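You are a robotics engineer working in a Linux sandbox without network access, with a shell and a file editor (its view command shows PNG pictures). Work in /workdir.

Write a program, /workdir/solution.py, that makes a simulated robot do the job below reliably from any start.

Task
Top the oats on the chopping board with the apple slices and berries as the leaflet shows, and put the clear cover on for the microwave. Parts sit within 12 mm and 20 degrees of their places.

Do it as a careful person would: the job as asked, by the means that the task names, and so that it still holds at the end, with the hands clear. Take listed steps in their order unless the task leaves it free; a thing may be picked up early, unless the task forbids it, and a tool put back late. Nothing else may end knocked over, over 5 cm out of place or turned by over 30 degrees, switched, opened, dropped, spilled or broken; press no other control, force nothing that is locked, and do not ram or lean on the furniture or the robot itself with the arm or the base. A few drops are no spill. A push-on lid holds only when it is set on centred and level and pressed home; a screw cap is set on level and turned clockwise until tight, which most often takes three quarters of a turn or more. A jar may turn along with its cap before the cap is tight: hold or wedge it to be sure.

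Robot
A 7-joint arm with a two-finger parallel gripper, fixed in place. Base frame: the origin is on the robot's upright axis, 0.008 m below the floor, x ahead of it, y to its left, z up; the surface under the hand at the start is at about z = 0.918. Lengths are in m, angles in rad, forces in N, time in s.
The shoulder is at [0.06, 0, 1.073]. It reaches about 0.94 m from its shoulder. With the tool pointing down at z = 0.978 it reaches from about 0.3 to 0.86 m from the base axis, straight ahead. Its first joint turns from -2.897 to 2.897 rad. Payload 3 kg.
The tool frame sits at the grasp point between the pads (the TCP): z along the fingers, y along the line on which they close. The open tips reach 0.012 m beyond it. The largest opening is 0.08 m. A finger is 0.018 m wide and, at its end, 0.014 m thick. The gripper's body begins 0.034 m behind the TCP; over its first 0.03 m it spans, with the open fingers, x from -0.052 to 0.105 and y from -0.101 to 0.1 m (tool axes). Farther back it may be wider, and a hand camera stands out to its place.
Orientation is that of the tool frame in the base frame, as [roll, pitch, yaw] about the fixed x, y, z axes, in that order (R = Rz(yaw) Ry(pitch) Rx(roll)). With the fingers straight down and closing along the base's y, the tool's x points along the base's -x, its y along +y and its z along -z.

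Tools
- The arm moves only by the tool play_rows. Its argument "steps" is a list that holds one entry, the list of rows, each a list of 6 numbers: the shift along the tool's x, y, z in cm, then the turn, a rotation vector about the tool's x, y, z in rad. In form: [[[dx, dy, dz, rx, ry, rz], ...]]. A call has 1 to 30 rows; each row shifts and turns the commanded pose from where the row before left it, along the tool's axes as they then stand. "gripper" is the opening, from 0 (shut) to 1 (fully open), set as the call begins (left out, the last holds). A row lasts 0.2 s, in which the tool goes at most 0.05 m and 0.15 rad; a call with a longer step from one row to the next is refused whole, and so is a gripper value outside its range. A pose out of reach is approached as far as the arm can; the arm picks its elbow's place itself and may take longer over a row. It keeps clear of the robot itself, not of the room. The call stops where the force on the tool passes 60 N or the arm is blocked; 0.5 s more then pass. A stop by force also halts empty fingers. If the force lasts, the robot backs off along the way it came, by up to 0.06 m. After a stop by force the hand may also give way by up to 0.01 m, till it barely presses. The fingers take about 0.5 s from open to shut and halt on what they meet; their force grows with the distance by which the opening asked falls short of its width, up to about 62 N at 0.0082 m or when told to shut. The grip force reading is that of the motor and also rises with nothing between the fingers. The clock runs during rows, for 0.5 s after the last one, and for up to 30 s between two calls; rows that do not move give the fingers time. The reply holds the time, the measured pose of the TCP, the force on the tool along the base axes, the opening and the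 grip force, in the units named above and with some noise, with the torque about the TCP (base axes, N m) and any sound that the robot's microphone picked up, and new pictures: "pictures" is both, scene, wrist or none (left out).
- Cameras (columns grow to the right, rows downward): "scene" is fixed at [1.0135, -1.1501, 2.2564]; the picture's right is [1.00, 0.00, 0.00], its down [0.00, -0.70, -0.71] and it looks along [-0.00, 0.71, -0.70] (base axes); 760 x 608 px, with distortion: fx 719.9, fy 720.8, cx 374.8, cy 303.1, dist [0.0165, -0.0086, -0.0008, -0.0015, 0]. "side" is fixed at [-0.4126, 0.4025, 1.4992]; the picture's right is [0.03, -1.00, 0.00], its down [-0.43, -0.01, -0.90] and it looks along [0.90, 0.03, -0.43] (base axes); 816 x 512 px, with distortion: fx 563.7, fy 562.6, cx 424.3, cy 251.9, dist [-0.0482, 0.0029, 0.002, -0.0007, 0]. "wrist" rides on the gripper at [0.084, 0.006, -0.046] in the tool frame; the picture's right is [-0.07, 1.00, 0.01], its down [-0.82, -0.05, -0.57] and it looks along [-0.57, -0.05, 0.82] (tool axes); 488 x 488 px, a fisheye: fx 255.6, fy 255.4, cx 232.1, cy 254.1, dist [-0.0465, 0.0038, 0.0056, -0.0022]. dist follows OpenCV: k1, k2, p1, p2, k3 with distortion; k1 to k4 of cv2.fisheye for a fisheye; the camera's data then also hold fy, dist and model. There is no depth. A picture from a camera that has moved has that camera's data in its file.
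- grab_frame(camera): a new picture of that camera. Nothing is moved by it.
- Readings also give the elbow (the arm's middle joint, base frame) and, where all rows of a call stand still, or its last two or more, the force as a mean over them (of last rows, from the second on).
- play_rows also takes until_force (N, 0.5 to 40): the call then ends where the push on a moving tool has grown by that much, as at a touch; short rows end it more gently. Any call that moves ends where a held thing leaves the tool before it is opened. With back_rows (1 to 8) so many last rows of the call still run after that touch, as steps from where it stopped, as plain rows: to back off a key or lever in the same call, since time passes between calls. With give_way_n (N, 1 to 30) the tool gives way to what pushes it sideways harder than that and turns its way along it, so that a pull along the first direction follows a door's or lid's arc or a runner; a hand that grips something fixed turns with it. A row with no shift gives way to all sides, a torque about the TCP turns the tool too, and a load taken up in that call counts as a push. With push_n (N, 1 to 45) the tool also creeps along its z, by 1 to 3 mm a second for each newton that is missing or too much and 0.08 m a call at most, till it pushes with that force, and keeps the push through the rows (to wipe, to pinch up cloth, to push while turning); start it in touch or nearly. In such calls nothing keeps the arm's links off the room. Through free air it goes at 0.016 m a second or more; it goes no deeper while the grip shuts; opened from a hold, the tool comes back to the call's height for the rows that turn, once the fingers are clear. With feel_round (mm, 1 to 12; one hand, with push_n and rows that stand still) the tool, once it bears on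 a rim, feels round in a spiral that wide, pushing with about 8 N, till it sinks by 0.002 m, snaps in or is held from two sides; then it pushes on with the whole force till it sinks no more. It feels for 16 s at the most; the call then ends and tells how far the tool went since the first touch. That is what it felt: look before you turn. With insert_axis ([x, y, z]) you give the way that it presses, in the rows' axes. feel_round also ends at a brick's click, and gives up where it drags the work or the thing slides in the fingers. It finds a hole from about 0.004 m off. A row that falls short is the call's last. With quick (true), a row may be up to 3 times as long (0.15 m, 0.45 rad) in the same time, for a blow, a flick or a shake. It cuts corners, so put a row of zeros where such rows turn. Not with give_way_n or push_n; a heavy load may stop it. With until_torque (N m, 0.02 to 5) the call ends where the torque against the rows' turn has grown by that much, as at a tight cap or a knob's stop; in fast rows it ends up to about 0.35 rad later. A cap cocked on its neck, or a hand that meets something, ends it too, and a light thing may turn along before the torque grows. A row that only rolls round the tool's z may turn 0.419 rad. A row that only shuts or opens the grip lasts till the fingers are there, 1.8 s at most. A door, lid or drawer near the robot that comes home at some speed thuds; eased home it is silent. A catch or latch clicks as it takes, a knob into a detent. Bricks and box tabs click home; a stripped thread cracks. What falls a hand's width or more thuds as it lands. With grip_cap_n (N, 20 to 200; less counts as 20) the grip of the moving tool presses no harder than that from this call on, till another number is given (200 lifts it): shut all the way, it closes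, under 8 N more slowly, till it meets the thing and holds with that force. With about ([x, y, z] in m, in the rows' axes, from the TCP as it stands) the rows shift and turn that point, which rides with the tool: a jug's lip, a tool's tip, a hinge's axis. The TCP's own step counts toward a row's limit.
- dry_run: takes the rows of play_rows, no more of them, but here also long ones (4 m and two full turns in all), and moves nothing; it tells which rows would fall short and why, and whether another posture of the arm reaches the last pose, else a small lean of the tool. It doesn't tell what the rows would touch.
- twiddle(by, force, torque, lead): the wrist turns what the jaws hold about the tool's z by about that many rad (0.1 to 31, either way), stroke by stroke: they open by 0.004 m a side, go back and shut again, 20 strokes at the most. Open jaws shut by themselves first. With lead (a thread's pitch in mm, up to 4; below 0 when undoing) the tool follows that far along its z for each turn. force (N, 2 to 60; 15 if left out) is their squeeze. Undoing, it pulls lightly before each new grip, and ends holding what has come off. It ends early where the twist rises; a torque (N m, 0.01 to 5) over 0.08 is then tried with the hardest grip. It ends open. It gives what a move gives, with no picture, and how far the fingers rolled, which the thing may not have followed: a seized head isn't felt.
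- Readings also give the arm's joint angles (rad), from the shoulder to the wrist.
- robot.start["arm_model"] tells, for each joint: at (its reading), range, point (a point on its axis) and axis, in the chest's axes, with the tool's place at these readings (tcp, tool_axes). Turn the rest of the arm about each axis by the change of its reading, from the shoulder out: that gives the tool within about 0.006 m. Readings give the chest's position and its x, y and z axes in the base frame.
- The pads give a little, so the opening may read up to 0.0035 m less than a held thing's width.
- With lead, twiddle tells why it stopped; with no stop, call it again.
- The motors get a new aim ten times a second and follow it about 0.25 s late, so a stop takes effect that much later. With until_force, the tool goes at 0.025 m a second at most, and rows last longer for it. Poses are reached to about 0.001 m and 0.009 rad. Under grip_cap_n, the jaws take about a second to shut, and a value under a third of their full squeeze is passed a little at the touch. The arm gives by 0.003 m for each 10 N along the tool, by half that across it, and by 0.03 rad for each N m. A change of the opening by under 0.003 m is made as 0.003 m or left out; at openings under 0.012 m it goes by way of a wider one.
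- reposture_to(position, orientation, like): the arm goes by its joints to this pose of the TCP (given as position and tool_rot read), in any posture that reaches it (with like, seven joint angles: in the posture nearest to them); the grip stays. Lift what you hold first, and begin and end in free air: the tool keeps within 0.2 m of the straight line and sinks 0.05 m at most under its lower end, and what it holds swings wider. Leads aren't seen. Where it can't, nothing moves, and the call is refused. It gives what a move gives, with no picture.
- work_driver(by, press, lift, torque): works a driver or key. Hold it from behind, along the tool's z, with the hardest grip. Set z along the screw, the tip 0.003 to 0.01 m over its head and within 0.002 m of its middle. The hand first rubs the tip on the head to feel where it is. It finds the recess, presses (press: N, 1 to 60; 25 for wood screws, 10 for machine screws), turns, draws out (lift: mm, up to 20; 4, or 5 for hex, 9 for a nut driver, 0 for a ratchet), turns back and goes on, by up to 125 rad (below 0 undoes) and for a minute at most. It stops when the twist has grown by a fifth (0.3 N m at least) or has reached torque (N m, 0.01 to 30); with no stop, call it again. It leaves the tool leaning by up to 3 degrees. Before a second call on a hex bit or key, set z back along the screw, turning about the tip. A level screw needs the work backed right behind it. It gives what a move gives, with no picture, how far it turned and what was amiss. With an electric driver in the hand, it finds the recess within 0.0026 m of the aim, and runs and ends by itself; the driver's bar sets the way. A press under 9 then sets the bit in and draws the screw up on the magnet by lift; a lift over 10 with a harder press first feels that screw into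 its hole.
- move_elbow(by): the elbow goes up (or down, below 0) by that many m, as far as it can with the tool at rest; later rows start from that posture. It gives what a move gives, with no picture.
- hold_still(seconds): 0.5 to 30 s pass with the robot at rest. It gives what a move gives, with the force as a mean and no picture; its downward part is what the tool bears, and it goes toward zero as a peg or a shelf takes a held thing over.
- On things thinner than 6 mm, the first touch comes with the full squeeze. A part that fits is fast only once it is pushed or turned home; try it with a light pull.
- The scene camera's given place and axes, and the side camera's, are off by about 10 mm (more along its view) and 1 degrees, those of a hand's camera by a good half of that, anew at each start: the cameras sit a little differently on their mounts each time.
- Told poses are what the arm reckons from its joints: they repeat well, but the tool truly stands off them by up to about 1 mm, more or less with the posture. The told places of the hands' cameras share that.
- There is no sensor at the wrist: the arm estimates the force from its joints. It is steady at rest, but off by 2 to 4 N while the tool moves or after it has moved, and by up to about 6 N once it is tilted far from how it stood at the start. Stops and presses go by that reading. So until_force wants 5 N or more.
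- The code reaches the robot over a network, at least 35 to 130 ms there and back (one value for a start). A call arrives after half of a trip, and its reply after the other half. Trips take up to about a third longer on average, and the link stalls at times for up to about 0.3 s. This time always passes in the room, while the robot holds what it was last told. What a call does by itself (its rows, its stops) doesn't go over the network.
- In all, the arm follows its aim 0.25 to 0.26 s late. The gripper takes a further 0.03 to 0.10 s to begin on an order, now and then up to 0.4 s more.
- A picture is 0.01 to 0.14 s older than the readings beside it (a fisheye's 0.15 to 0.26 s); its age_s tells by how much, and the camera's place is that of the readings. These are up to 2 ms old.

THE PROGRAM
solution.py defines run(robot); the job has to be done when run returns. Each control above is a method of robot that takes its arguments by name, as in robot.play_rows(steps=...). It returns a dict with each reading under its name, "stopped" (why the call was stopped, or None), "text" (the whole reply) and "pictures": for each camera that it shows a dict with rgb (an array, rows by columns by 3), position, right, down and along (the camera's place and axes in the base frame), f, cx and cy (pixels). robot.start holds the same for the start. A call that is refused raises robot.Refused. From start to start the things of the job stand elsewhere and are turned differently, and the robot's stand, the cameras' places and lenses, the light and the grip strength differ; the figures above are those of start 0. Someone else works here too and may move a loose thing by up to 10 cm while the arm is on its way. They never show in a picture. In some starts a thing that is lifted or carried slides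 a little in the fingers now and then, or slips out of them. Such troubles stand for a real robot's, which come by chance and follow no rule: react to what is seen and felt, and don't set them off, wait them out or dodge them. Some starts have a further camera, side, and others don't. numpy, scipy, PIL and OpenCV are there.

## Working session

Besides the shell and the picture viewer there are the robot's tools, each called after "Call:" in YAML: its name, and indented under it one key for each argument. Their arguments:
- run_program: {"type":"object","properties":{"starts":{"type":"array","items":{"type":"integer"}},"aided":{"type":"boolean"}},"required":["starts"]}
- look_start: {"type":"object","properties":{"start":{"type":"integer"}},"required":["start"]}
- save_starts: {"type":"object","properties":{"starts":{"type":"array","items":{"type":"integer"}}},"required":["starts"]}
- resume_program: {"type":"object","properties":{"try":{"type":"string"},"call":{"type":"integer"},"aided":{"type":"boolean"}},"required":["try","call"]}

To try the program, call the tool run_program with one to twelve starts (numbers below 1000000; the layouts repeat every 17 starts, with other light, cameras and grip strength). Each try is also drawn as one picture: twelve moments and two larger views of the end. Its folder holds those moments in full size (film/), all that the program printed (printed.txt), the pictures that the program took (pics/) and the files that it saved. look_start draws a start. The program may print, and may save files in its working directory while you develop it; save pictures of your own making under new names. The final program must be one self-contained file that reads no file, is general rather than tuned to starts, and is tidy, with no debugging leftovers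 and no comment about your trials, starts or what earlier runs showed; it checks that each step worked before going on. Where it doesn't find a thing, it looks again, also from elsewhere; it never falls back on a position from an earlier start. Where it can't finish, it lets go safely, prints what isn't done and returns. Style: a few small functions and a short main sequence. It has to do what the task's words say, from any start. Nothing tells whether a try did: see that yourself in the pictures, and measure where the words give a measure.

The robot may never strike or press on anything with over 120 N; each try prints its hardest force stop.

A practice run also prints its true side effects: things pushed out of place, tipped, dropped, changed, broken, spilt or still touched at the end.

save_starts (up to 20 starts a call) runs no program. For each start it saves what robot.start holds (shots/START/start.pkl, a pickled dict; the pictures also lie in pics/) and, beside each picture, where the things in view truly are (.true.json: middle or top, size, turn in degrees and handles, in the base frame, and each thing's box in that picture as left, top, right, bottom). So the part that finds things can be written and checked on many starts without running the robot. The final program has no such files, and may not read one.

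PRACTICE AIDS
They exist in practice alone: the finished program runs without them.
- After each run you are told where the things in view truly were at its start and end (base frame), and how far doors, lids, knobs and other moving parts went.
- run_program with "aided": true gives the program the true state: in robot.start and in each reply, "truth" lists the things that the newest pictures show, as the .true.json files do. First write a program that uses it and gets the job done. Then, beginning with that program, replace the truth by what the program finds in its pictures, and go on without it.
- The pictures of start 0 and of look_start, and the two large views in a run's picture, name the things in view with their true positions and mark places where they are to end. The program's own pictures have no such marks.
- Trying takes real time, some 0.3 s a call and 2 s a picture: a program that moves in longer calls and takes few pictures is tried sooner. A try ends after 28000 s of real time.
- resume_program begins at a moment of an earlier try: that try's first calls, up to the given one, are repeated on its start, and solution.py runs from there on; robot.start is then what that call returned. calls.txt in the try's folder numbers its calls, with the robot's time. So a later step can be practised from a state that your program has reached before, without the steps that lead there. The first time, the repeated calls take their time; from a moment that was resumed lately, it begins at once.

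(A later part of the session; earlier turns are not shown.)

```bash
cd /workdir && cat src/a_head.py src/h_handle.py src/i_job.py
```

```text
"""Top the oats with apple slices and berries as the leaflet shows, then cover the bowl.

Everything is found with the wrist camera. Lengths are in m, angles in rad, forces in N.
"""
import contextlib
import copy
import itertools
import warnings
from dataclasses import dataclass, field, replace

import cv2
import numpy as np
from scipy import ndimage
from scipy.optimize import least_squares
from scipy.spatial.transform import Rotation

warnings.simplefilter("ignore", RuntimeWarning)  # what no picture shows is NaN
RNG = np.random.default_rng(0)
UP = np.array([0.0, 0.0, 1.0])
ALL_ROUND = np.arange(24) * np.pi / 12
SHOULDER = np.array([0.06, 0.0, 1.073])
UPPER_ARM, FOREARM, WRIST_OFFSET, FLANGE = 0.327, 0.393, 0.088, 0.207
FARTHEST_GRASP = 0.95  # level, from the shoulder
NOMINAL_COUNTER = 0.918


class Mishap(Exception):
    """Something is not as expected, and it is time for a new look."""


# ---------------------------------------------------------------- geometry

def direction(angle):
    return np.stack([np.cos(angle), np.sin(angle), np.zeros_like(angle)], -1)


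def bearing(vector):
    return np.arctan2(vector[1], vector[0])


def wrap(angle, low=-np.pi):
    return (angle - low) % (2 * np.pi) + low


def span(vectors):
    """Horizontal length."""
    return np.hypot(vectors[..., 0], vectors[..., 1])


def turn(rotvec):
    return Rotation.from_rotvec(rotvec).as_matrix()


def rotvec_of(axes):
    return Rotation.from_matrix(axes).as_rotvec()


def angle_between(axes, other_axes):
    return np.linalg.norm(rotvec_of(axes.T @ other_axes))


def circle(radius, z=0.0, count=32):
    return radius * direction(np.linspace(0, 2 * np.pi, count, endpoint=False)) + z * UP


def level_grid(centre, yaw, half_x, half_y, cell):
    x, y = np.meshgrid(np.arange(-half_x, half_x, cell), np.arange(-half_y, half_y, cell))
    return centre + x[..., None] * direction(yaw) + y[..., None] * direction(yaw + np.pi / 2)


def disc(radius, cell):
    points = level_grid(0 * UP, 0, radius, radius, cell).reshape(-1, 3)
    return points[span(points) < radius]


def maximise(score, start, spread, rounds=14, samples=160):
    """Cross-entropy search; score rates a batch of parameter vectors."""
    best, spread = np.array(start, float), np.array(spread, float)
    for _ in range(rounds):
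        trials = best + spread * RNG.standard_normal((samples, len(best)))
        elite = trials[np.argsort(-np.nan_to_num(score(trials), nan=-9))[:samples // 10]]
        best, spread = elite.mean(0), 0.35 * spread + 0.65 * elite.std(0)
    return best, np.nan_to_num(score(best[None])[0], nan=-9)


# ---------------------------------------------------------------- handling

# Heading, width and cost: across a slice, or by its ends, square or askew.
SLICE_GRIPS = [(half + heading, width, cost) for half in (0, np.pi) for heading, width, cost in
               ((0, 0.018, 0), (np.pi / 2, 0.046, 0), (1.25, 0.044, 0.4), (1.89, 0.044, 0.4),
                (1.0, 0.041, 1.5), (2.14, 0.041, 1.5))]


@dataclass
class Grasp:
    pose: Pose
    width: float  # of the thing between the pads
    slack: float  # how much wider the jaws come in
    cost: float

    @property
    def opening(self):
        return self.width + self.slack


@dataclass
class Goal:
    place: np.ndarray
    axes: np.ndarray
    cost: float = 0.0


def fruit_grasps(fruit):
    """Grasps in which the fruit's widest spot lies on the pads, more or less deep and aside."""
    kind = fruit.kind
    grips = [(heading, 2 * kind.radius, 0) for heading in ALL_ROUND] if kind.ball else SLICE_GRIPS
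    depths = (0.004, 0.0065, 0.008) if kind.ball else (0.004, 0.007, 0.01)
    asides = (0, -0.0035, 0.0035, -0.006, 0.006)
    for (heading, width, awkward), pitch in itertools.product(grips, np.arange(-3, 7) * 0.15):
        axes = fruit.axes @ tool_axes(heading, pitch)
        widest = 0.003 * (kind is SLICE) * UP - 0.004 * (width > 0.03) * np.array(kind.skin)
        spot = fruit.place + fruit.axes @ widest
        for depth, aside, slack in itertools.product(depths, asides, (0.013, 0.006)):
            cost = awkward + 0.4 * abs(pitch) + 60 * (depth - 0.004) + 0.3 * (slack < 0.01)
            cost += (1 + 3 * awkward) * (aside / 0.0075) ** 2
            yield Grasp(Pose(spot - axes @ [aside, 0, depth], axes), width, slack, cost)


def ways_to_take(thing):
    if thing.kind is COVER:
        for heading in ALL_ROUND:
            yield Grasp(Pose(thing.place - 0.005 * UP, thing.axes @ tool_axes(heading)), 0.028, 0.02, 0)
    elif thing.kind is BOWL:
        for angle, side in itertools.product(ALL_ROUND, (1, -1)):
            rim = thing.axes @ (0.0735 * direction(angle) + 0.002 * UP)
            pose = Pose(thing.place + rim, thing.axes @ tool_axes(angle + side * np.pi / 2, 0, 0.2 * side))
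            yield Grasp(pose, 0.004, 0.018, 0)
    else:
        yield from fruit_grasps(thing)


def pose_costs(kitchen, poses, opening, but):
    """What it costs to go down to each of these poses; the things in but do not count."""
    costs = np.array([strain(pose) + strain(pose.hover) / 2 for pose in poses])
    costs += [kitchen.memory.misgiving(pose) for pose in poses]
    for share in (0, 0.4, 0.7):
        possible = np.flatnonzero(np.isfinite(costs))
        if len(possible):
            on_the_way = [poses[i].moved(share * (poses[i].hover.place - poses[i].place)) for i in possible]
            costs[possible] += kitchen.crowding(on_the_way, kitchen.arm.hand(opening), but)
    return costs


def ranked_grasps(kitchen, thing, but=()):
    grasps = list(ways_to_take(thing))
    for opening in {grasp.opening for grasp in grasps}:
        alike = [grasp for grasp in grasps if grasp.opening == opening]
        costs = pose_costs(kitchen, [grasp.pose for grasp in alike], opening, [thing, *but])
        for grasp, cost in zip(alike, costs):
            grasp.cost += cost + 0.01 * abs(wrist_turn(grasp.pose) - np.pi / 4)
    return sorted((grasp for grasp in grasps if np.isfinite(grasp.cost)), key=lambda grasp: grasp.cost)


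def awkwardness(kitchen, thing, most, but=()):
    """The cost of the thing's best grasp, up to most."""
    return min([grasp.cost for grasp in ranked_grasps(kitchen, thing, but)] + [most])


def ranked_releases(kitchen, thing, grasp, goals):
    """(cost, tool pose) of the best few ways to set down the grasped thing at one of the goals."""
    in_tool = (thing.place - grasp.pose.place) @ grasp.pose.axes
    holds = [(thing.axes.T @ grasp.pose.axes, 0)]
    if thing.kind.ball and span(grasp.pose.axes[:, 2]) > 0.1:
        holds.append((tool_axes(0), 1))
    options = [(goal.cost + cost, Pose(goal.place - goal.axes @ axes @ in_tool, goal.axes @ axes))
               for axes, cost in holds for goal in goals]
    costs = pose_costs(kitchen, [pose for _, pose in options], grasp.width + 0.003, [thing])
    costs += [cost + 0.01 * abs(wrist_turn(pose) - wrist_turn(grasp.pose)) for cost, pose in options]
    return [(costs[i], options[i][1]) for i in np.argsort(costs)[:3] if np.isfinite(costs[i])]


def plan(kitchen, thing, grasps, goals):
    """The best of the ranked grasps, with its release, that is within the arm's reach; or None."""
    if not goals:
        return None
    options, tried, easiest = [], [], min(goal.cost for goal in goals)
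    for grasp in grasps:
        if len(options) > 8 and grasp.cost + easiest > min(cost for cost, _, _ in options):
            break
        in_tool = np.round([UP, thing.place - grasp.pose.place] @ grasp.pose.axes, 4).tolist()
        if not thing.kind.ball or tried.count(in_tool) < 2:
            tried.append(in_tool)
            releases = ranked_releases(kitchen, thing, grasp, goals)
            options += [(grasp.cost + cost, grasp, release) for cost, release in releases]
    for _, grasp, release in sorted(options, key=lambda option: option[0])[:20]:
        down, on = ([pose.hover.eased, pose.hover, pose] for pose in (grasp.pose, release))
        if kitchen.arm.reaches(*down, *down[1::-1], *on):
            return grasp, release
    return None


def descend(arm, pose, force=7):
    """Go down to a pose gently; returns how far above it the hand was stopped."""
    arm.go(pose.lifted, pose, until_force=force)
    return np.linalg.norm(arm.pose.place - pose.place)


def back_off(kitchen, opening):
    arm = kitchen.arm
    arm.grip(opening)
    kitchen.held, kitchen.load = None, np.zeros((0, 3))
    arm.go(arm.pose.lifted, arm.pose.hover)


def let_go(kitchen, grasp):
    """Open and back off. A slice can cling to a pad: feel for it, and rock it off on its support."""
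    arm, pose, kind = kitchen.arm, kitchen.arm.pose, kitchen.held.kind
    opening = grasp.width + (0.003 if kind.ball else 0.007)
    if kind is COVER:
        arm.grip(arm.opening + 0.0024)  # it settles before the jaws part
    for angle in (0.24, -0.24, 0.3, -0.3) if kind in SLICES else ():
        arm.grip(opening)
        arm.go(pose.lifted, pose.lifted.moved(-0.02 * pose.axes[:, 2]))
        arm.grip(0, 20)
        if not arm.holds:
            break
        descend(arm, pose)
        arm.grip(opening)
        arm.go(Pose(pose.place, pose.axes @ turn([0, angle, 0])), pose, until_force=7)
    back_off(kitchen, opening)


def take(kitchen, thing, grasp):
    arm, opening = kitchen.arm, grasp.opening
    arm.grip(opening)
    kitchen.travel(grasp.pose.hover)
    if not kitchen.glance(thing):
        before = thing.place
        kitchen.inspect(thing)
        if span(thing.place - before) > 0.0025:
            raise Mishap(f"the {thing.kind.name} is no longer where it was")
        kitchen.travel(grasp.pose.hover)
    if descend(arm, grasp.pose) < 0.003:
        if thing.kind.ball:
            arm.pinch(grasp.width)
        else:
            arm.grip(0, 60 if thing.kind is BOWL else 20)
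    if not arm.holds or abs(arm.opening - grasp.width) > 0.006:
        back_off(kitchen, opening)
        kitchen.memory.bad_poses.append(grasp.pose)
        raise Mishap(f"the {thing.kind.name} was not gripped")
    kitchen.held, kitchen.load = thing, (thing.hull - arm.pose.place) @ arm.pose.axes


def set_down(kitchen, thing, grasp, release, goals):
    """Bring the held thing to its place; where that fails, measure the bowl again and replan."""
    arm, bowl, confirmed = kitchen.arm, kitchen.bowl, False
    for _ in range(3):
        kitchen.travel(release.hover)
        sure = confirmed or span(release.place - bowl.place) > BOWL_RADIUS
        if sure or kitchen.glance_at_bowl():
            if descend(arm, release) > 0.008 and arm.holds:
                kitchen.memory.bad_poses.append(release)
            elif sure or thing.kind is COVER or kitchen.glance_at_bowl(unclear=0.3):
                return
            arm.go(arm.pose.lifted, release.hover)
        before = bowl.place
        kitchen.inspect_bowl()
        confirmed = span(bowl.place - before) < 0.003
        _, release = (ranked_releases(kitchen, thing, grasp, goals()) or [(0, grasp.pose)])[0]
    raise Mishap(f"the {thing.kind.name} could not be set down")


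def carry(kitchen, thing, goals):
    """Move a thing to one of the goals(); False if the hand has no way to do that."""
    planned = plan(kitchen, thing, ranked_grasps(kitchen, thing), goals())
    if not planned:
        return False
    (grasp, release), arm = planned, kitchen.arm
    kitchen.carried.append(thing)
    try:
        take(kitchen, thing, grasp)
        if not arm.go(grasp.pose.lifted, grasp.pose.hover):
            raise Mishap(f"the {thing.kind.name} was not lifted")
        set_down(kitchen, thing, grasp, release, goals)
    except Mishap:
        if kitchen.held and (arm.holds or thing.kind.ball):  # a berry may be held unfelt
            arm.go(*kitchen.route(arm.pose, grasp.pose.hover))
            descend(arm, grasp.pose if arm.holds else grasp.pose.lifted)
        raise
    finally:
        if kitchen.held:
            in_tool = (thing.place - grasp.pose.place) @ grasp.pose.axes
            thing.place = arm.pose.place + arm.pose.axes @ in_tool
            let_go(kitchen, grasp)
    return True


def roomy_spots(kitchen, thing, spots, count):
    """(cost, place) of the roomiest few of these spots, well apart from each other."""
    others = [other for other in kitchen.things if other is not thing and not kitchen.in_bowl(other)]
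    gaps = np.array([kitchen.counter.leeway(spots)] + [other.gap(spots) for other in others])
    costs = 3 * tightness((gaps - thing.kind.radius + 0.01) / 0.09).sum(0) + span(spots - thing.place)
    found = []
    while len(found) < count and np.isfinite(costs).any():
        found.append((costs.min(), spots[costs.argmin()]))
        costs[span(spots - found[-1][1]) < 0.05] = np.inf
    return found


def free_goals(kitchen, thing, least_cost=0.0):
    """Roomy places, best on the board, for a slice to be laid flat or a thing to be out of the way."""
    kind = thing.kind
    on_board, on_counter = kitchen.counter.rests(kind.radius)
    spots = roomy_spots(kitchen, thing, on_board, 6)
    spots += [(cost + 1.5, place) for cost, place in roomy_spots(kitchen, thing, on_counter, 3)]
    offset = least_cost - min((cost for cost, _ in spots), default=0)
    rolls = {-1.5: 0, 1.5: 0, -1.15: 0.3, 1.15: 0.3, 0: 2} if kind in (SKIN_DOWN, SKIN_UP) else {0: 0}
    return [Goal(place + (kind.height + (0.003 if roll else 0.001)) * UP,
                 turn(yaw * UP) @ turn([roll, 0, 0]), cost + offset + rolls[roll])
            for (cost, place), yaw, roll in itertools.product(spots, ALL_ROUND[::3], rolls)]


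def set_aside(kitchen, thing):
    return carry(kitchen, thing, lambda: free_goals(kitchen, thing))


def bowl_spots(kitchen):
    """Its own place and others for the bowl, with their costs. Its foot is never pushed against the board."""
    counter, bowl = kitchen.counter, kitchen.bowl
    spots = bowl.place + np.r_[[0 * UP], disc(0.13, 0.015)]
    spots[1:, 2] = counter.support(spots[1:]) + BOWL_HEIGHT
    inset = counter.inset(spots)
    if counter.inset(bowl.place - BOWL_HEIGHT * bowl.axes[:, 2]) > -0.015:
        firmness = inset - 0.025
    else:
        halfway = counter.inset((spots + bowl.place) / 2)
        firmness = np.where((inset >= min(inset[0], -0.1)) & (halfway < -0.05), -0.055 - inset, -1)
    costs = 1.2 + 1.5 * any(map(kitchen.in_bowl, kitchen.fruit)) + 15 * span(spots - bowl.place)
    costs += np.where(firmness > 0.005, 30 * np.maximum(0.02 - firmness, 0), np.inf)
    costs[0] = 9 * (span(bowl.lean) > 0 or firmness[0] < -0.005)
    costs += 40 * np.maximum(0.1 - counter.leeway(spots), 0)
    costs += 60 * np.maximum(span(spots - SHOULDER) - 0.73, 0)
    return spots[np.isfinite(costs)], costs[np.isfinite(costs)]


def bowl_goal(kitchen, urgent=None):
    """A better place for the bowl, if it does not stand well or keeps the hand from some fruit."""
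    bowl, (spots, costs) = kitchen.bowl, bowl_spots(kitchen)
    ways = np.linspace(np.broadcast_to(bowl.place, spots.shape), spots, 8)
    for thing in (thing for thing in kitchen.things if thing is not bowl and not kitchen.in_bowl(thing)):
        nearest = thing.gap(ways).min(0)
        costs[nearest < min(0.07, nearest[0])] = np.inf
        if thing.kind is not COVER:
            grasps = ranked_grasps(kitchen, thing, [bowl, *kitchen.fruit])
            grasps = grasps[::len(grasps) // 150 + 1]
            hindrance = [grasp_cost_beside(kitchen.arm, grasps, Thing(BOWL, spot)) for spot in spots]
            costs += np.minimum(hindrance, 20 if thing is urgent else 4)
    return Goal(spots[costs.argmin()], turn(bowl.yaw * UP)) if costs.argmin() else None


def grasp_cost_beside(arm, grasps, bowl):
    least = np.inf
    for grasp in itertools.takewhile(lambda grasp: grasp.cost < least, grasps):
        room = bowl.room(with_arm(grasp.pose, arm.hand(grasp.opening))).min()
        least = min(least, grasp.cost + 1.5 * tightness(room))
    return least


def slide_bowl(kitchen, goal):
    """Slide the bowl by its rim; if it hangs over the board's edge, its leading side is raised."""
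    arm, bowl = kitchen.arm, kitchen.bowl
    way = (goal.place - bowl.place) * [1, 1, 0]
    climbs = kitchen.counter.inset(bowl.place) < 0 < kitchen.counter.inset(goal.place)
    grasps = [grasp for grasp in ranked_grasps(kitchen, bowl)
              if not climbs or (grasp.pose.place - bowl.place) @ way > 0.06 * span(way)]
    planned = plan(kitchen, bowl, grasps, [goal])
    if not planned:
        return False
    grasp, release = planned
    take(kitchen, bowl, grasp)
    start, rise = (release.moved(-way), 0.016) if climbs else (grasp.pose, 0.002)
    arm.go(start.moved(rise * UP), release.moved(rise * UP), until_force=20)
    arm.go(arm.pose.at_height(release.place[2]), until_force=20)
    back_off(kitchen, grasp.opening)
    kitchen.inspect_bowl()
    return True


def clear_way(kitchen, thing):
    """Move the neighbour that keeps the hand from a thing."""
    kitchen.memory.bad_poses.clear()
    near = [other for other in kitchen.things if other is not thing and other.gap(thing.place) < 0.13]
    near.sort(key=lambda other: awkwardness(kitchen, thing, 9 + other.gap(thing.place), but=[other]))
    for other in near:
        if other is kitchen.bowl:
            goal = bowl_goal(kitchen, thing)
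            if goal and slide_bowl(kitchen, goal):
                return
        elif kitchen.in_bowl(other) == kitchen.in_bowl(thing):
            kitchen.inspect(other)
            if set_aside(kitchen, other):
                return
    raise Mishap(f"the hand cannot get at the {thing.kind.name}")


# ---------------------------------------------------------------- the job

# The leaflet's steps: kind, distance from the bowl's middle, and angle in its drawing from above.
# Slices lie along their radius, with the skin to the anticlockwise side.
LEAFLET = [(SLICE, 0.039, 90), (SLICE, 0.039, 210), (SLICE, 0.039, 330), (RASPBERRY, 0.0, 82),
           (BLACKBERRY, 0.044, 150), (BLACKBERRY, 0.044, 270), (BLACKBERRY, 0.044, 30)]
MOST_SURVEYS, MOST_MOVES = 20, 40


def pattern(bowl):
    """The fruit as the leaflet shows it, in the order of its steps."""
    models = []
    for kind, radius, degrees in LEAFLET:
        angle = np.radians(degrees)
        offset = bowl.axes @ (radius * direction(angle) + (kind.height - OATS_DEPTH) * UP)
        models.append(Thing(kind, bowl.place + offset, bowl.yaw + angle, bowl.lean))
    return models


def sits_as(fruit, model, share=0.65):
    """Whether the fruit lies like the model, within this share of what the task allows."""
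    off = np.linalg.norm(fruit.place - model.place) / 0.012
    turned = angle_between(fruit.axes, model.axes) / np.radians(20)
    return fruit.kind is model.kind and off < share and (fruit.kind.ball or turned < share)


def in_place(fruit, bowl, **tolerance):
    return any(sits_as(fruit, model, **tolerance) for model in pattern(bowl))


def topping_goals(model):
    """A fruit's place, or as second best a little off it; slices leave the fingers room in the middle."""
    if model.kind is SLICE:
        return [Goal(model.place + model.axes @ [0.002, 0, drop], model.axes, 150 * drop)
                for drop in (0.001, 0.004)]
    shifts = [0.001 * UP, *circle(0.0035, 0.001, 6) @ model.axes.T, 0.012 * UP, 0.015 * UP]
    return [Goal(model.place + shift, turn((model.yaw + yaw) * UP), 100 * span(shift) + 150 * shift[2])
            for yaw, shift in itertools.product(ALL_ROUND, shifts)]


def next_fruit(kitchen, kind):
    """Of the fruit of this kind that is not in place, the one to take next."""
    def reluctance(fruit):
        in_vain, trust = max(kitchen.carried.count(fruit) - 2, 0), kitchen.memory.trust(fruit)
        return awkwardness(kitchen, fruit, 3) + in_vain - trust - 5 * kitchen.in_bowl(fruit)

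    spare = [fruit for fruit in kitchen.fruit
             if fruit.kind.name == kind.name and not in_place(fruit, kitchen.bowl)]
    if not spare:
        raise Mishap(f"no {kind.name} was found")
    return min(spare, key=reluctance)


def regrip_goals(kitchen, fruit, model):
    """Places to take the fruit from anew; a slice should then be free for a grip across it."""
    goals = free_goals(kitchen, fruit, 1.2 + 2 * kitchen.carried.count(fruit))
    if model.kind is SLICE:
        flat = [Thing(SLICE, goal.place, bearing(goal.axes @ fruit.kind.skin) - np.pi / 2) for goal in goals]
        poses = [Pose(each.place + 0.007 * UP, each.axes @ tool_axes(heading))
                 for each in (model, *flat) for heading in (0, np.pi)]
        at_model, *at_goals = np.minimum(pose_costs(kitchen, poses, 0.028, [fruit]), 5).reshape(-1, 2)
        for goal, costs in zip(goals, at_goals):
            goal.cost += (costs + at_model).min()
    return goals


def serve(kitchen, step):
    """Bring this step's fruit to its place, or to where it can be gripped better."""
    def goals():
        model = pattern(kitchen.bowl)[step]
        direct = topping_goals(model) if fruit.kind is model.kind else []
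        return regrip_goals(kitchen, fruit, model) + direct

    fruit = next_fruit(kitchen, LEAFLET[step][0])
    if not kitchen.in_bowl(fruit):
        kitchen.inspect(fruit)
    if not carry(kitchen, fruit, goals):
        clear_way(kitchen, fruit)
    kitchen.inspect_bowl()


def uncover(kitchen):
    """Take off a cover that has come to lie on the bowl."""
    if span(kitchen.cover.place - kitchen.bowl.place) < 0.12:
        kitchen.inspect(kitchen.cover)
        set_aside(kitchen, kitchen.cover)


def settle_bowl(kitchen):
    for _ in range(2):
        goal = bowl_goal(kitchen)
        if not (goal and slide_bowl(kitchen, goal)):
            break


def top_oats(kitchen):
    memory = kitchen.memory
    while True:
        steps = [step for step, model in enumerate(pattern(kitchen.bowl))
                 if not any(sits_as(fruit, model) for fruit in kitchen.fruit)]
        memory.undone = [LEAFLET[step][0] for step in steps] + [COVER]
        if not steps:
            return
        memory.moves += 1
        if memory.moves > MOST_MOVES:
            raise Mishap("the fruit does not stay in place")
        serve(kitchen, steps[0])


def put_cover_on(kitchen):
    """The cover is let go just over its seat, since pressing it on would jolt the bowl."""
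    def goals():
        place = bowl.place + (COVER_SEAT + 0.003) * bowl.axes[:, 2]
        return [Goal(place, bowl.axes @ turn(yaw * UP)) for yaw in ALL_ROUND[::2]]

    bowl, cover = kitchen.bowl, kitchen.cover
    for _ in range(3):
        kitchen.inspect(cover)
        if carry(kitchen, cover, goals):
            break
        clear_way(kitchen, cover)


def check_dish(kitchen):
    bowl, cover = kitchen.bowl, kitchen.cover
    views = kitchen.inspect(cover)
    miss = cover.place - bowl.place - COVER_SEAT * bowl.axes[:, 2]
    if span(miss) > 0.006 or abs(miss[2]) > 0.003:
        raise Mishap("the cover does not sit on the bowl")
    if not all(in_place(fruit, bowl, share=0.9) for fruit in kitchen.fruit_in_bowl(views)):
        raise Mishap("some fruit has shifted under the cover")
    kitchen.memory.undone = []


def run(robot):
    arm, memory = Arm(robot), Memory(undone=[kind for kind, _, _ in LEAFLET] + [COVER])
    for _ in range(MOST_SURVEYS):
        try:
            kitchen = Kitchen(arm, memory)
            uncover(kitchen)
            kitchen.take_stock()
            settle_bowl(kitchen)
            top_oats(kitchen)
            put_cover_on(kitchen)
            check_dish(kitchen)
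            break
        except Mishap as mishap:
            if memory.moves > MOST_MOVES:
                break
            print(f"Looking again: {mishap}.")
    withdraw(arm)
    undone = ", ".join(kind.name for kind in memory.undone)
    print(f"Not in place: {undone}." if undone else "The oats are topped and covered.")
```

```bash
cd /workdir && cat src/d_things.py src/e_room.py
```

```text
# ---------------------------------------------------------------- things

BOWL_RADIUS, BOWL_HEIGHT = 0.0745, 0.067
BOWL_PROFILE = [-0.067, -0.05, -0.025, 0.0], [0.04, 0.058, 0.07, 0.075]  # heights and radii
OATS_RADIUS, OATS_DEPTH = 0.068, 0.014
# The brown specks in the oats (mm), with the bowl turned as the leaflet draws it.
SPECKS = [(-4.5, -5), (-32.5, 14), (-14, -28), (13, -2), (34, 33.5), (0, -47), (41, 26), (-15, 37),
          (38.5, -24), (-42.5, 14), (-9.5, -26.5), (-28, -28.5), (15, -21), (4, 34), (-29, 5), (-9, -17),
          (-48, -39.5), (25, 41), (-11, 29), (3, -13), (50.5, 2), (19, 26), (6, -53), (17, -7)]
COVER_RADIUS, COVER_HEIGHT = 0.081, 0.066
COVER_SEAT = COVER_HEIGHT - 0.009  # the knob's top over the bowl's rim
COVER_PROFILE = [-0.054, -0.05, -0.038, -0.029, -0.021], [0.082, 0.075, 0.073, 0.06, 0.03]


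@dataclass(eq=False)
class Kind:
    """How a thing looks: outlines, each with the tint by which its inside stands out (None: any)."""
    name: str
    outlines: list
    height: float  # of the thing's own origin over what it stands on
    radius: float
    ball: bool = False
    skin: tuple = (0, 0, 0)  # the way that a slice's skin faces, in its own axes


def polygon(corners, z, count=40):
    corners = np.array([*corners, corners[0]]) / 1000
    way = np.r_[0, np.cumsum(span(np.diff(corners, axis=0)))]
    stops = (np.arange(count) + 0.5) * way[-1] / count
    return np.c_[np.interp(stops, way, corners[:, 0]), np.interp(stops, way, corners[:, 1]), [z] * count]


def fleshy(colours):
    return colours @ [-2, 5.5, -0.5]


def red(colours):
    return colours @ [1.6, -2.3, 0.7]


def russet(colours):
    return colours @ [6.5, -5, -1.5]


def green(colours):
    return colours @ [-2, 3.3, -1]


def dark(colours):
    return colours @ [0, -2, 0]


def oaten(colours):
    return colours @ [4, -4, 3.5]


def inky(colours):
    """High for dark blue; not for glare."""
    return colours @ [-8.5, -5.5, 13] - 5 * np.maximum(colours[..., 2] - 4.7, 0)


ANY_COLOUR = 8 * np.eye(3) - 2.1
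CUT_FACE = [(22.8 * np.cos(a), 13.5 * np.sin(a) - 4.5) for a in np.linspace(0, np.pi, 15)]
CUT_FACE += [(-20.5, -9), (-6, -9), (0, -7), (6, -9), (20.5, -9)]
EDGE_FACE = [(21, 8), (-21, 8), (-21, -8), (21, -8)]
ARCH = np.array([(x, y, 0.0135 * np.sqrt(1 - (x / 0.0228) ** 2) - 0.0045)
                 for x, y, _ in polygon([(22.3, 8), (-22.3, 8), (-22.3, -8), (22.3, -8)], 0)])
SLICE = Kind("apple slice", [(polygon(CUT_FACE, 0.008), fleshy)], 0.008, 0.023, skin=(0, 1, 0))
SKIN_DOWN = Kind("apple slice", [(polygon(EDGE_FACE, 0.009), fleshy)], 0.009, 0.023, skin=(0, 0, -1))
SKIN_UP = Kind("apple slice", [(ARCH, russet)], 0.009, 0.023, skin=(0, 0, 1))
SLICES = SLICE, SKIN_DOWN, SKIN_UP
RASPBERRY = Kind("raspberry", [(circle(0.0102), red)], 0.0105, 0.0105, ball=True)
BLACKBERRY = Kind("blackberry", [(circle(0.0107), inky)], 0.011, 0.011, ball=True)
COVER = Kind("cover", [(circle(0.014), green), (circle(0.0038), dark)], COVER_HEIGHT, COVER_RADIUS)
BOWL = Kind("bowl", [(circle(OATS_RADIUS, -OATS_DEPTH, 48), oaten),
                     (circle(BOWL_RADIUS, 0, 48), None)], BOWL_HEIGHT, BOWL_RADIUS)


@dataclass(eq=False)
class Thing:
    kind: Kind
    place: np.ndarray  # a fruit's middle, the middle of the bowl's rim, the top of the cover's knob
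    yaw: float = 0.0
    lean: np.ndarray = field(default_factory=lambda: np.zeros(2))
    quality: float = 0.0

    @property
    def axes(self):
        return turn([*self.lean, 0]) @ turn(self.yaw * UP)

    @property
    def hull(self):
        """Points round the thing's body."""
        kind = self.kind
        if kind is BOWL:
            points = np.concatenate([circle(radius, z) for z, radius in zip(*BOWL_PROFILE)])
        else:
            points = np.r_[circle(kind.radius, -kind.height, 24), circle(kind.radius / 2, -kind.height, 12)]
        return self.place + points @ self.axes.T

    def gap(self, points):
        """The points' level distance from the circle round the thing."""
        return span(points - self.place) - self.kind.radius

    def room(self, points):
        """The points' distance from the thing, in units of the distance one would like to keep."""
        x, y, z = np.moveaxis((points - self.place) @ self.axes, -1, 0)
        radius = np.hypot(x, y)
        if self.kind.ball:
            return (np.hypot(radius, np.maximum(z, 0)) - self.kind.radius) / 0.005
        if self.kind is BOWL:
            outside = np.maximum(radius - np.interp(z + 0.02, *BOWL_PROFILE), z) / 0.012
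            return np.maximum(outside, np.minimum((OATS_RADIUS - radius) / 0.006, (z + OATS_DEPTH) / 0.002))
        if self.kind is COVER:
            off_dome = np.maximum(radius - np.interp(z - 0.006, *COVER_PROFILE), z + 0.02)
            return np.minimum(off_dome, np.maximum(radius - 0.02, z)) / 0.012
        beside = np.maximum(abs(x) - 0.023, abs(y) - 0.009)
        if self.kind is SLICE:
            beside = np.maximum(beside, 0.016 * (np.hypot(x / 0.0228, (y + 0.0045) / 0.0135) - 1))
        return np.maximum(beside, z - self.kind.height) / 0.003


def facing(sight):
    """Axes whose z lie along these unit vectors."""
    x = np.cross([0.0, 1.0, 0.0], sight)
    x /= np.linalg.norm(x, axis=1, keepdims=True)
    return np.stack([x, np.cross(sight, x), sight], -1)


def colour_step(inner, outer, tint):
    return tint(inner) - tint(outer) if tint else np.linalg.norm((inner - outer) @ ANY_COLOUR, axis=-1)


def outline_contrast(views, kind, poses, margin, stride=1):
    """How well the pictures show this kind's outlines at rows of (x, y, z, lean x, lean y, yaw)."""
    own_axes = turn(poses[:, 3:] * [1, 1, 0]) @ turn(poses[:, 3:] * UP)
    lowest = 0.45 if len(views) > 1 else 0.0  # the sine of the flattest sight that counts
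    total = 0
    for outline, tint in kind.outlines:
        outward = np.cross(np.roll(outline, -1, 0) - np.roll(outline, 1, 0), UP)
        outward *= margin / span(outward)[:, None]
        pairs = np.r_[(outline - outward)[::stride], (outline + outward)[::stride]]
        steps, weights = np.zeros((2, len(poses), len(pairs) // 2))
        for view in views:
            sight = view.place - poses[:, :3]
            sight /= np.linalg.norm(sight, axis=1, keepdims=True)
            steep = sight[:, 2] > lowest + 0.03
            if steep.any():
                axes = facing(sight[steep]) if kind.ball else own_axes[steep]
                seen = view.colours(poses[steep, None, :3] + pairs @ axes.swapaxes(1, 2))
                step = colour_step(*np.split(seen, 2, axis=1), tint)
                weight = np.isfinite(step) * (sight[steep, 2:] - lowest) ** 2
                steps[steep] += weight * np.tanh(np.nan_to_num(step))
                weights[steep] += weight
        steps /= np.where(weights > 0, np.hypot(weights, 0.03), np.nan)
        share_seen = np.minimum((weights > 0).mean(1) / 0.7, 1)
        total += share_seen * np.nan_to_num(np.nanmean(steps, 1) - 0.5 * np.nanstd(steps, 1))
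    return total / len(kind.outlines)


def fit(views, thing, margins=(0.004, 0.002, 0.001), free=True):
    """Fit a thing to the pictures; unless free, its height and lean stay as they are."""
    kind = thing.kind
    size = span(kind.outlines[0][0]).max()
    leans = 0 if kind.ball else free / size
    spread = np.array([1, 1, free, leans, leans, (kind in SLICES) / size * 2])
    pose = np.r_[thing.place, thing.lean, thing.yaw]
    for margin in margins:
        pose, _ = maximise(lambda poses: outline_contrast(views, kind, poses, margin),
                           pose, spread * margin, rounds=8, samples=100)
    return Thing(kind, pose[:3], pose[5], pose[3:5], outline_contrast(views, kind, pose[None], 0.0025)[0])


def search(views, kind, spots, cell, count):
    """The likeliest things of a kind that stand on these spots, best first."""
    yaws = np.arange({SLICE: 12, SKIN_UP: 6}.get(kind, 1)) * np.pi / 6
    places = spots + kind.height * UP
    poses = np.concatenate([np.c_[places, np.tile([0, 0, yaw], (len(spots), 1))] for yaw in yaws])
    scores = np.concatenate([outline_contrast(views, kind, part, cell * (1 if kind in SLICES else 0.8), 3)
                             for part in np.array_split(poses, len(poses) // 4000 + 1)])
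    guesses = [(SLICE, 0), (SLICE, np.pi), (SKIN_DOWN, 0)] if kind is SLICE else [(kind, 0)]
    found = []
    for _ in range(count):
        pose = poses[scores.argmax()]
        scores[span(poses - pose) < max(kind.radius, 0.016)] = -9
        things = [fit(views, Thing(face, pose[:3], pose[5] + flip), (cell / 2,), free=False)
                  for face, flip in guesses]
        if kind is SLICE and 0.3 < max(map(quality, things)) < 0.8:
            leaning = [fit(views, thing) for thing in things[:2]]
            things += [replace(thing, quality=thing.quality - 0.1) for thing in leaning]
        found.append(max(things, key=quality))
    if kind is SLICE:
        found += search(views, SKIN_UP, spots, cell, count)
    return sorted(found, key=quality, reverse=True)


def beadiness(views, berry):
    """From -1 for a mere blotch to 1 for a berry's even, finely beaded skin."""
    patch = level_grid(0 * UP, 0, 0.009, 0.009, 0.0007)
    inside, ratios = span(patch) < 0.0085, []
    for view in views:
        sight = view.place - berry.place
        distance = np.linalg.norm(sight)
        grey = view.colours(berry.place + patch @ facing(sight[None] / distance)[0].T).mean(-1)
        if sight[2] > 0.48 * distance and np.isfinite(grey[inside]).all():
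            sharp, soft = (blur(np.where(inside, grey, np.nan), sigma)[inside] for sigma in (1, 1.6))
            ratios.append((np.std(sharp - soft) + 0.001) / (np.std(soft) + 0.01) * distance / 0.053)
    return np.tanh(5 * np.log(ratios).mean()) if ratios else -1


def bowl_turn(views, bowl):
    """How the bowl is turned, told by the specks; where they are not clear, its yaw so far."""
    yaws = np.radians(np.arange(360))
    specks = np.c_[np.array(SPECKS) / 1000, [-OATS_DEPTH] * len(SPECKS)]
    probes = (specks[:, None] + np.r_[[0 * UP], circle(0.003, 0, 6)]).reshape(-1, 3)
    probes = bowl.place + probes @ (turn([*bowl.lean, 0]) @ turn(yaws[:, None] * UP)).swapaxes(1, 2)
    blue = np.array([view.colours(probes)[..., 2].reshape(len(yaws), len(specks), 7) for view in views])
    darkness = np.tanh((np.sort(blue[..., 1:])[..., 1] - blue[..., 0]) / 0.1)
    scores = np.nan_to_num(np.nanmean(darkness, 0)).clip(0).mean(1)
    best = yaws[scores.argmax()]
    return best if scores.max() > 1.5 * scores[abs(wrap(yaws - best)) > 0.15].max() else bowl.yaw


def quality(thing):
    return thing.quality


def apart(thing, others):
    """Whether the thing's middle is outside all of the others."""
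    return all(span(thing.place - other.place) > 0.014 and other.room(thing.place) > 1 for other in others)


# ---------------------------------------------------------------- counter

def commonest(values, width):
    values = np.sort(values)
    counts = np.searchsorted(values, values + width) - np.searchsorted(values, values - width)
    return np.median(values[abs(values - values[counts.argmax()]) < width])


def find_leaflet(points):
    """From points over the counter: the way its reader faces, its foot's middle, half width and slope."""
    def on_plane(ahead, slope):
        feet = points @ (direction(ahead) - slope * UP)
        return points[abs(feet - commonest(feet, 0.004)) < 0.004]

    def misses(plane):
        return sheet @ (direction(plane[0]) - plane[1] * UP) - plane[2]

    if len(points) < 10:
        raise Mishap("the leaflet was not found")
    planes = itertools.product(np.arange(-np.pi, np.pi, 0.02), np.arange(0.3, 0.8, 0.03))
    guess = max(planes, key=lambda plane: len(on_plane(*plane)))
    sheet = on_plane(*guess)
    ahead, slope, foot = least_squares(misses, [*guess, 0]).x
    left = direction(ahead + np.pi / 2)
    printed = sheet @ left
    ends = np.percentile(printed[abs(printed - np.median(printed)) < 0.35], [1, 99]) + [-0.035, 0.065]
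    return ahead, foot * direction(ahead) + ends.mean() * left, max(np.ptp(ends) / 2, 0.205), slope


def agreement(views, grid):
    """How well the pictures agree that the surface lies at these points."""
    grey = [view.colours(grid).mean(-1) for view in views]
    detail = [g - blur(g, 1.6) for g in grey]
    detail = np.array([d / np.sqrt(blur(d * d, 2) + 1e-4) for d in detail])
    count = np.isfinite(detail).sum(0)
    pairs = np.nansum(detail, 0) ** 2 - np.nansum(detail ** 2, 0)
    return blur(pairs / (count * (count - 1) + 4), 2)


class Counter:
    """What stands still: the counter's top, the board, the leaflet and other kitchen things."""

    HALF, CELL = np.array([0.56, 0.36]), 0.002

    def __init__(self, views):
        points = calibrate(views)
        self.z = commonest(points[:, 2], 0.002)
        board, _ = fit_board(views, spot_board(views, self.z)[0], (0.005, 0.002))
        self.board, self.board_yaw, self.board_half = board[:3], board[3], board[4:]
        points = points - self.z * UP
        raised = points[(abs(points[:, 2] - 0.16) < 0.13) & (span(points - self.board) < 0.6)]
        self.ahead, self.leaflet_foot, self.leaflet_half, self.leaflet_slope = find_leaflet(raised)
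        self.cells = self.grid(*self.HALF, self.CELL) - BOARD_THICKNESS * UP
        self.bare, self.heights = self.sweep(views)
        self.clutter = self.heights

    def grid(self, half_x, half_y, cell):
        return level_grid(self.board, self.board_yaw, half_x, half_y, cell)

    def from_board(self, points):
        return ((points - self.board) @ turn(self.board_yaw * UP))[..., :2]

    def inset(self, points):
        """How far inside the board's edge these points are."""
        return (self.board_half - abs(self.from_board(points))).min(-1)

    def support(self, points):
        return self.z + BOARD_THICKNESS * (self.inset(points) > -0.005)

    def off_leaflet(self, points):
        """The points' distance from the leaflet's stand."""
        x, y, z = np.moveaxis((points - self.leaflet_foot - self.z * UP) @ turn(self.ahead * UP), -1, 0)
        before = (z * self.leaflet_slope - x) / np.hypot(1, self.leaflet_slope)
        return np.max([before, x - 0.25, abs(y) - self.leaflet_half, z - 0.29], 0)

    def read(self, chart, points):
        index = np.rint((self.from_board(points) + self.HALF) / self.CELL).astype(int)
        return chart[index[..., 1].clip(0, chart.shape[0] - 1), index[..., 0].clip(0, chart.shape[1] - 1)]

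    def sweep(self, views):
        """Maps of where the counter is bare, and of the heights of what stands off the board."""
        rises = np.arange(0, 0.09, 0.004)
        scores = np.array([agreement(views, self.cells + rise * UP) for rise in rises])
        bare = blur(scores[0], 1.5)
        solid = (scores.max(0) > 0.25) & (bare < 0.25) & (self.inset(self.cells) < -0.03)
        return bare, ndimage.grey_closing(ndimage.grey_opening(rises[scores.argmax(0)] * solid, 3), 7)

    def chart(self, known):
        """Keep as clutter the heights that belong neither to the leaflet nor to a known thing."""
        strange = [thing.gap(self.cells) > 0.012 for thing in known]
        strange.append(self.off_leaflet(self.cells) > 0)
        self.clutter = ndimage.grey_dilation(self.heights * np.all(strange, 0), 5)

    def spots(self, margin, cell):
        """Where something may stand, on the board and round it."""
        spots = self.grid(*self.board_half + margin, cell).reshape(-1, 3)
        spots[:, 2] = self.support(spots)
        return spots[(self.off_leaflet(spots) > -0.01) & (self.read(self.bare, spots) < 0.4)]

    def rests(self, radius):
        """Where a thing this big can be put down: on the board, and on bare counter beside it."""
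        spots = self.grid(*self.board_half + 0.16, 0.01).reshape(-1, 3)
        spots[:, 2] = self.support(spots)
        bare = ndimage.minimum_filter(blur(self.bare, 3) > 0.3, int(2 * radius / self.CELL) + 10)
        beside = self.read(bare, spots) & (self.inset(spots) < -radius - 0.04)
        return spots[self.inset(spots) > max(0.035, 0.8 * radius)], spots[beside]

    def leeway(self, points):
        """The level distance from the leaflet and the clutter."""
        free = (self.clutter < 0.01) & (self.off_leaflet(self.cells) > 0)
        return self.read(ndimage.distance_transform_edt(free), points) * self.CELL

    def rooms(self, points):
        """As Thing.room, for the counter's top, the board, the leaflet and the clutter."""
        height, clutter = points[..., 2] - self.z, self.read(self.clutter, points)
        return [height / 0.002,
                np.maximum(-self.inset(points) / 0.004, (height - BOARD_THICKNESS) / 0.002),
                (self.off_leaflet(points) + 0.001) / (0.007 + 0.07 * abs(height)),
                np.where(clutter > 0.02, (height - clutter) / 0.025, 1)]
```

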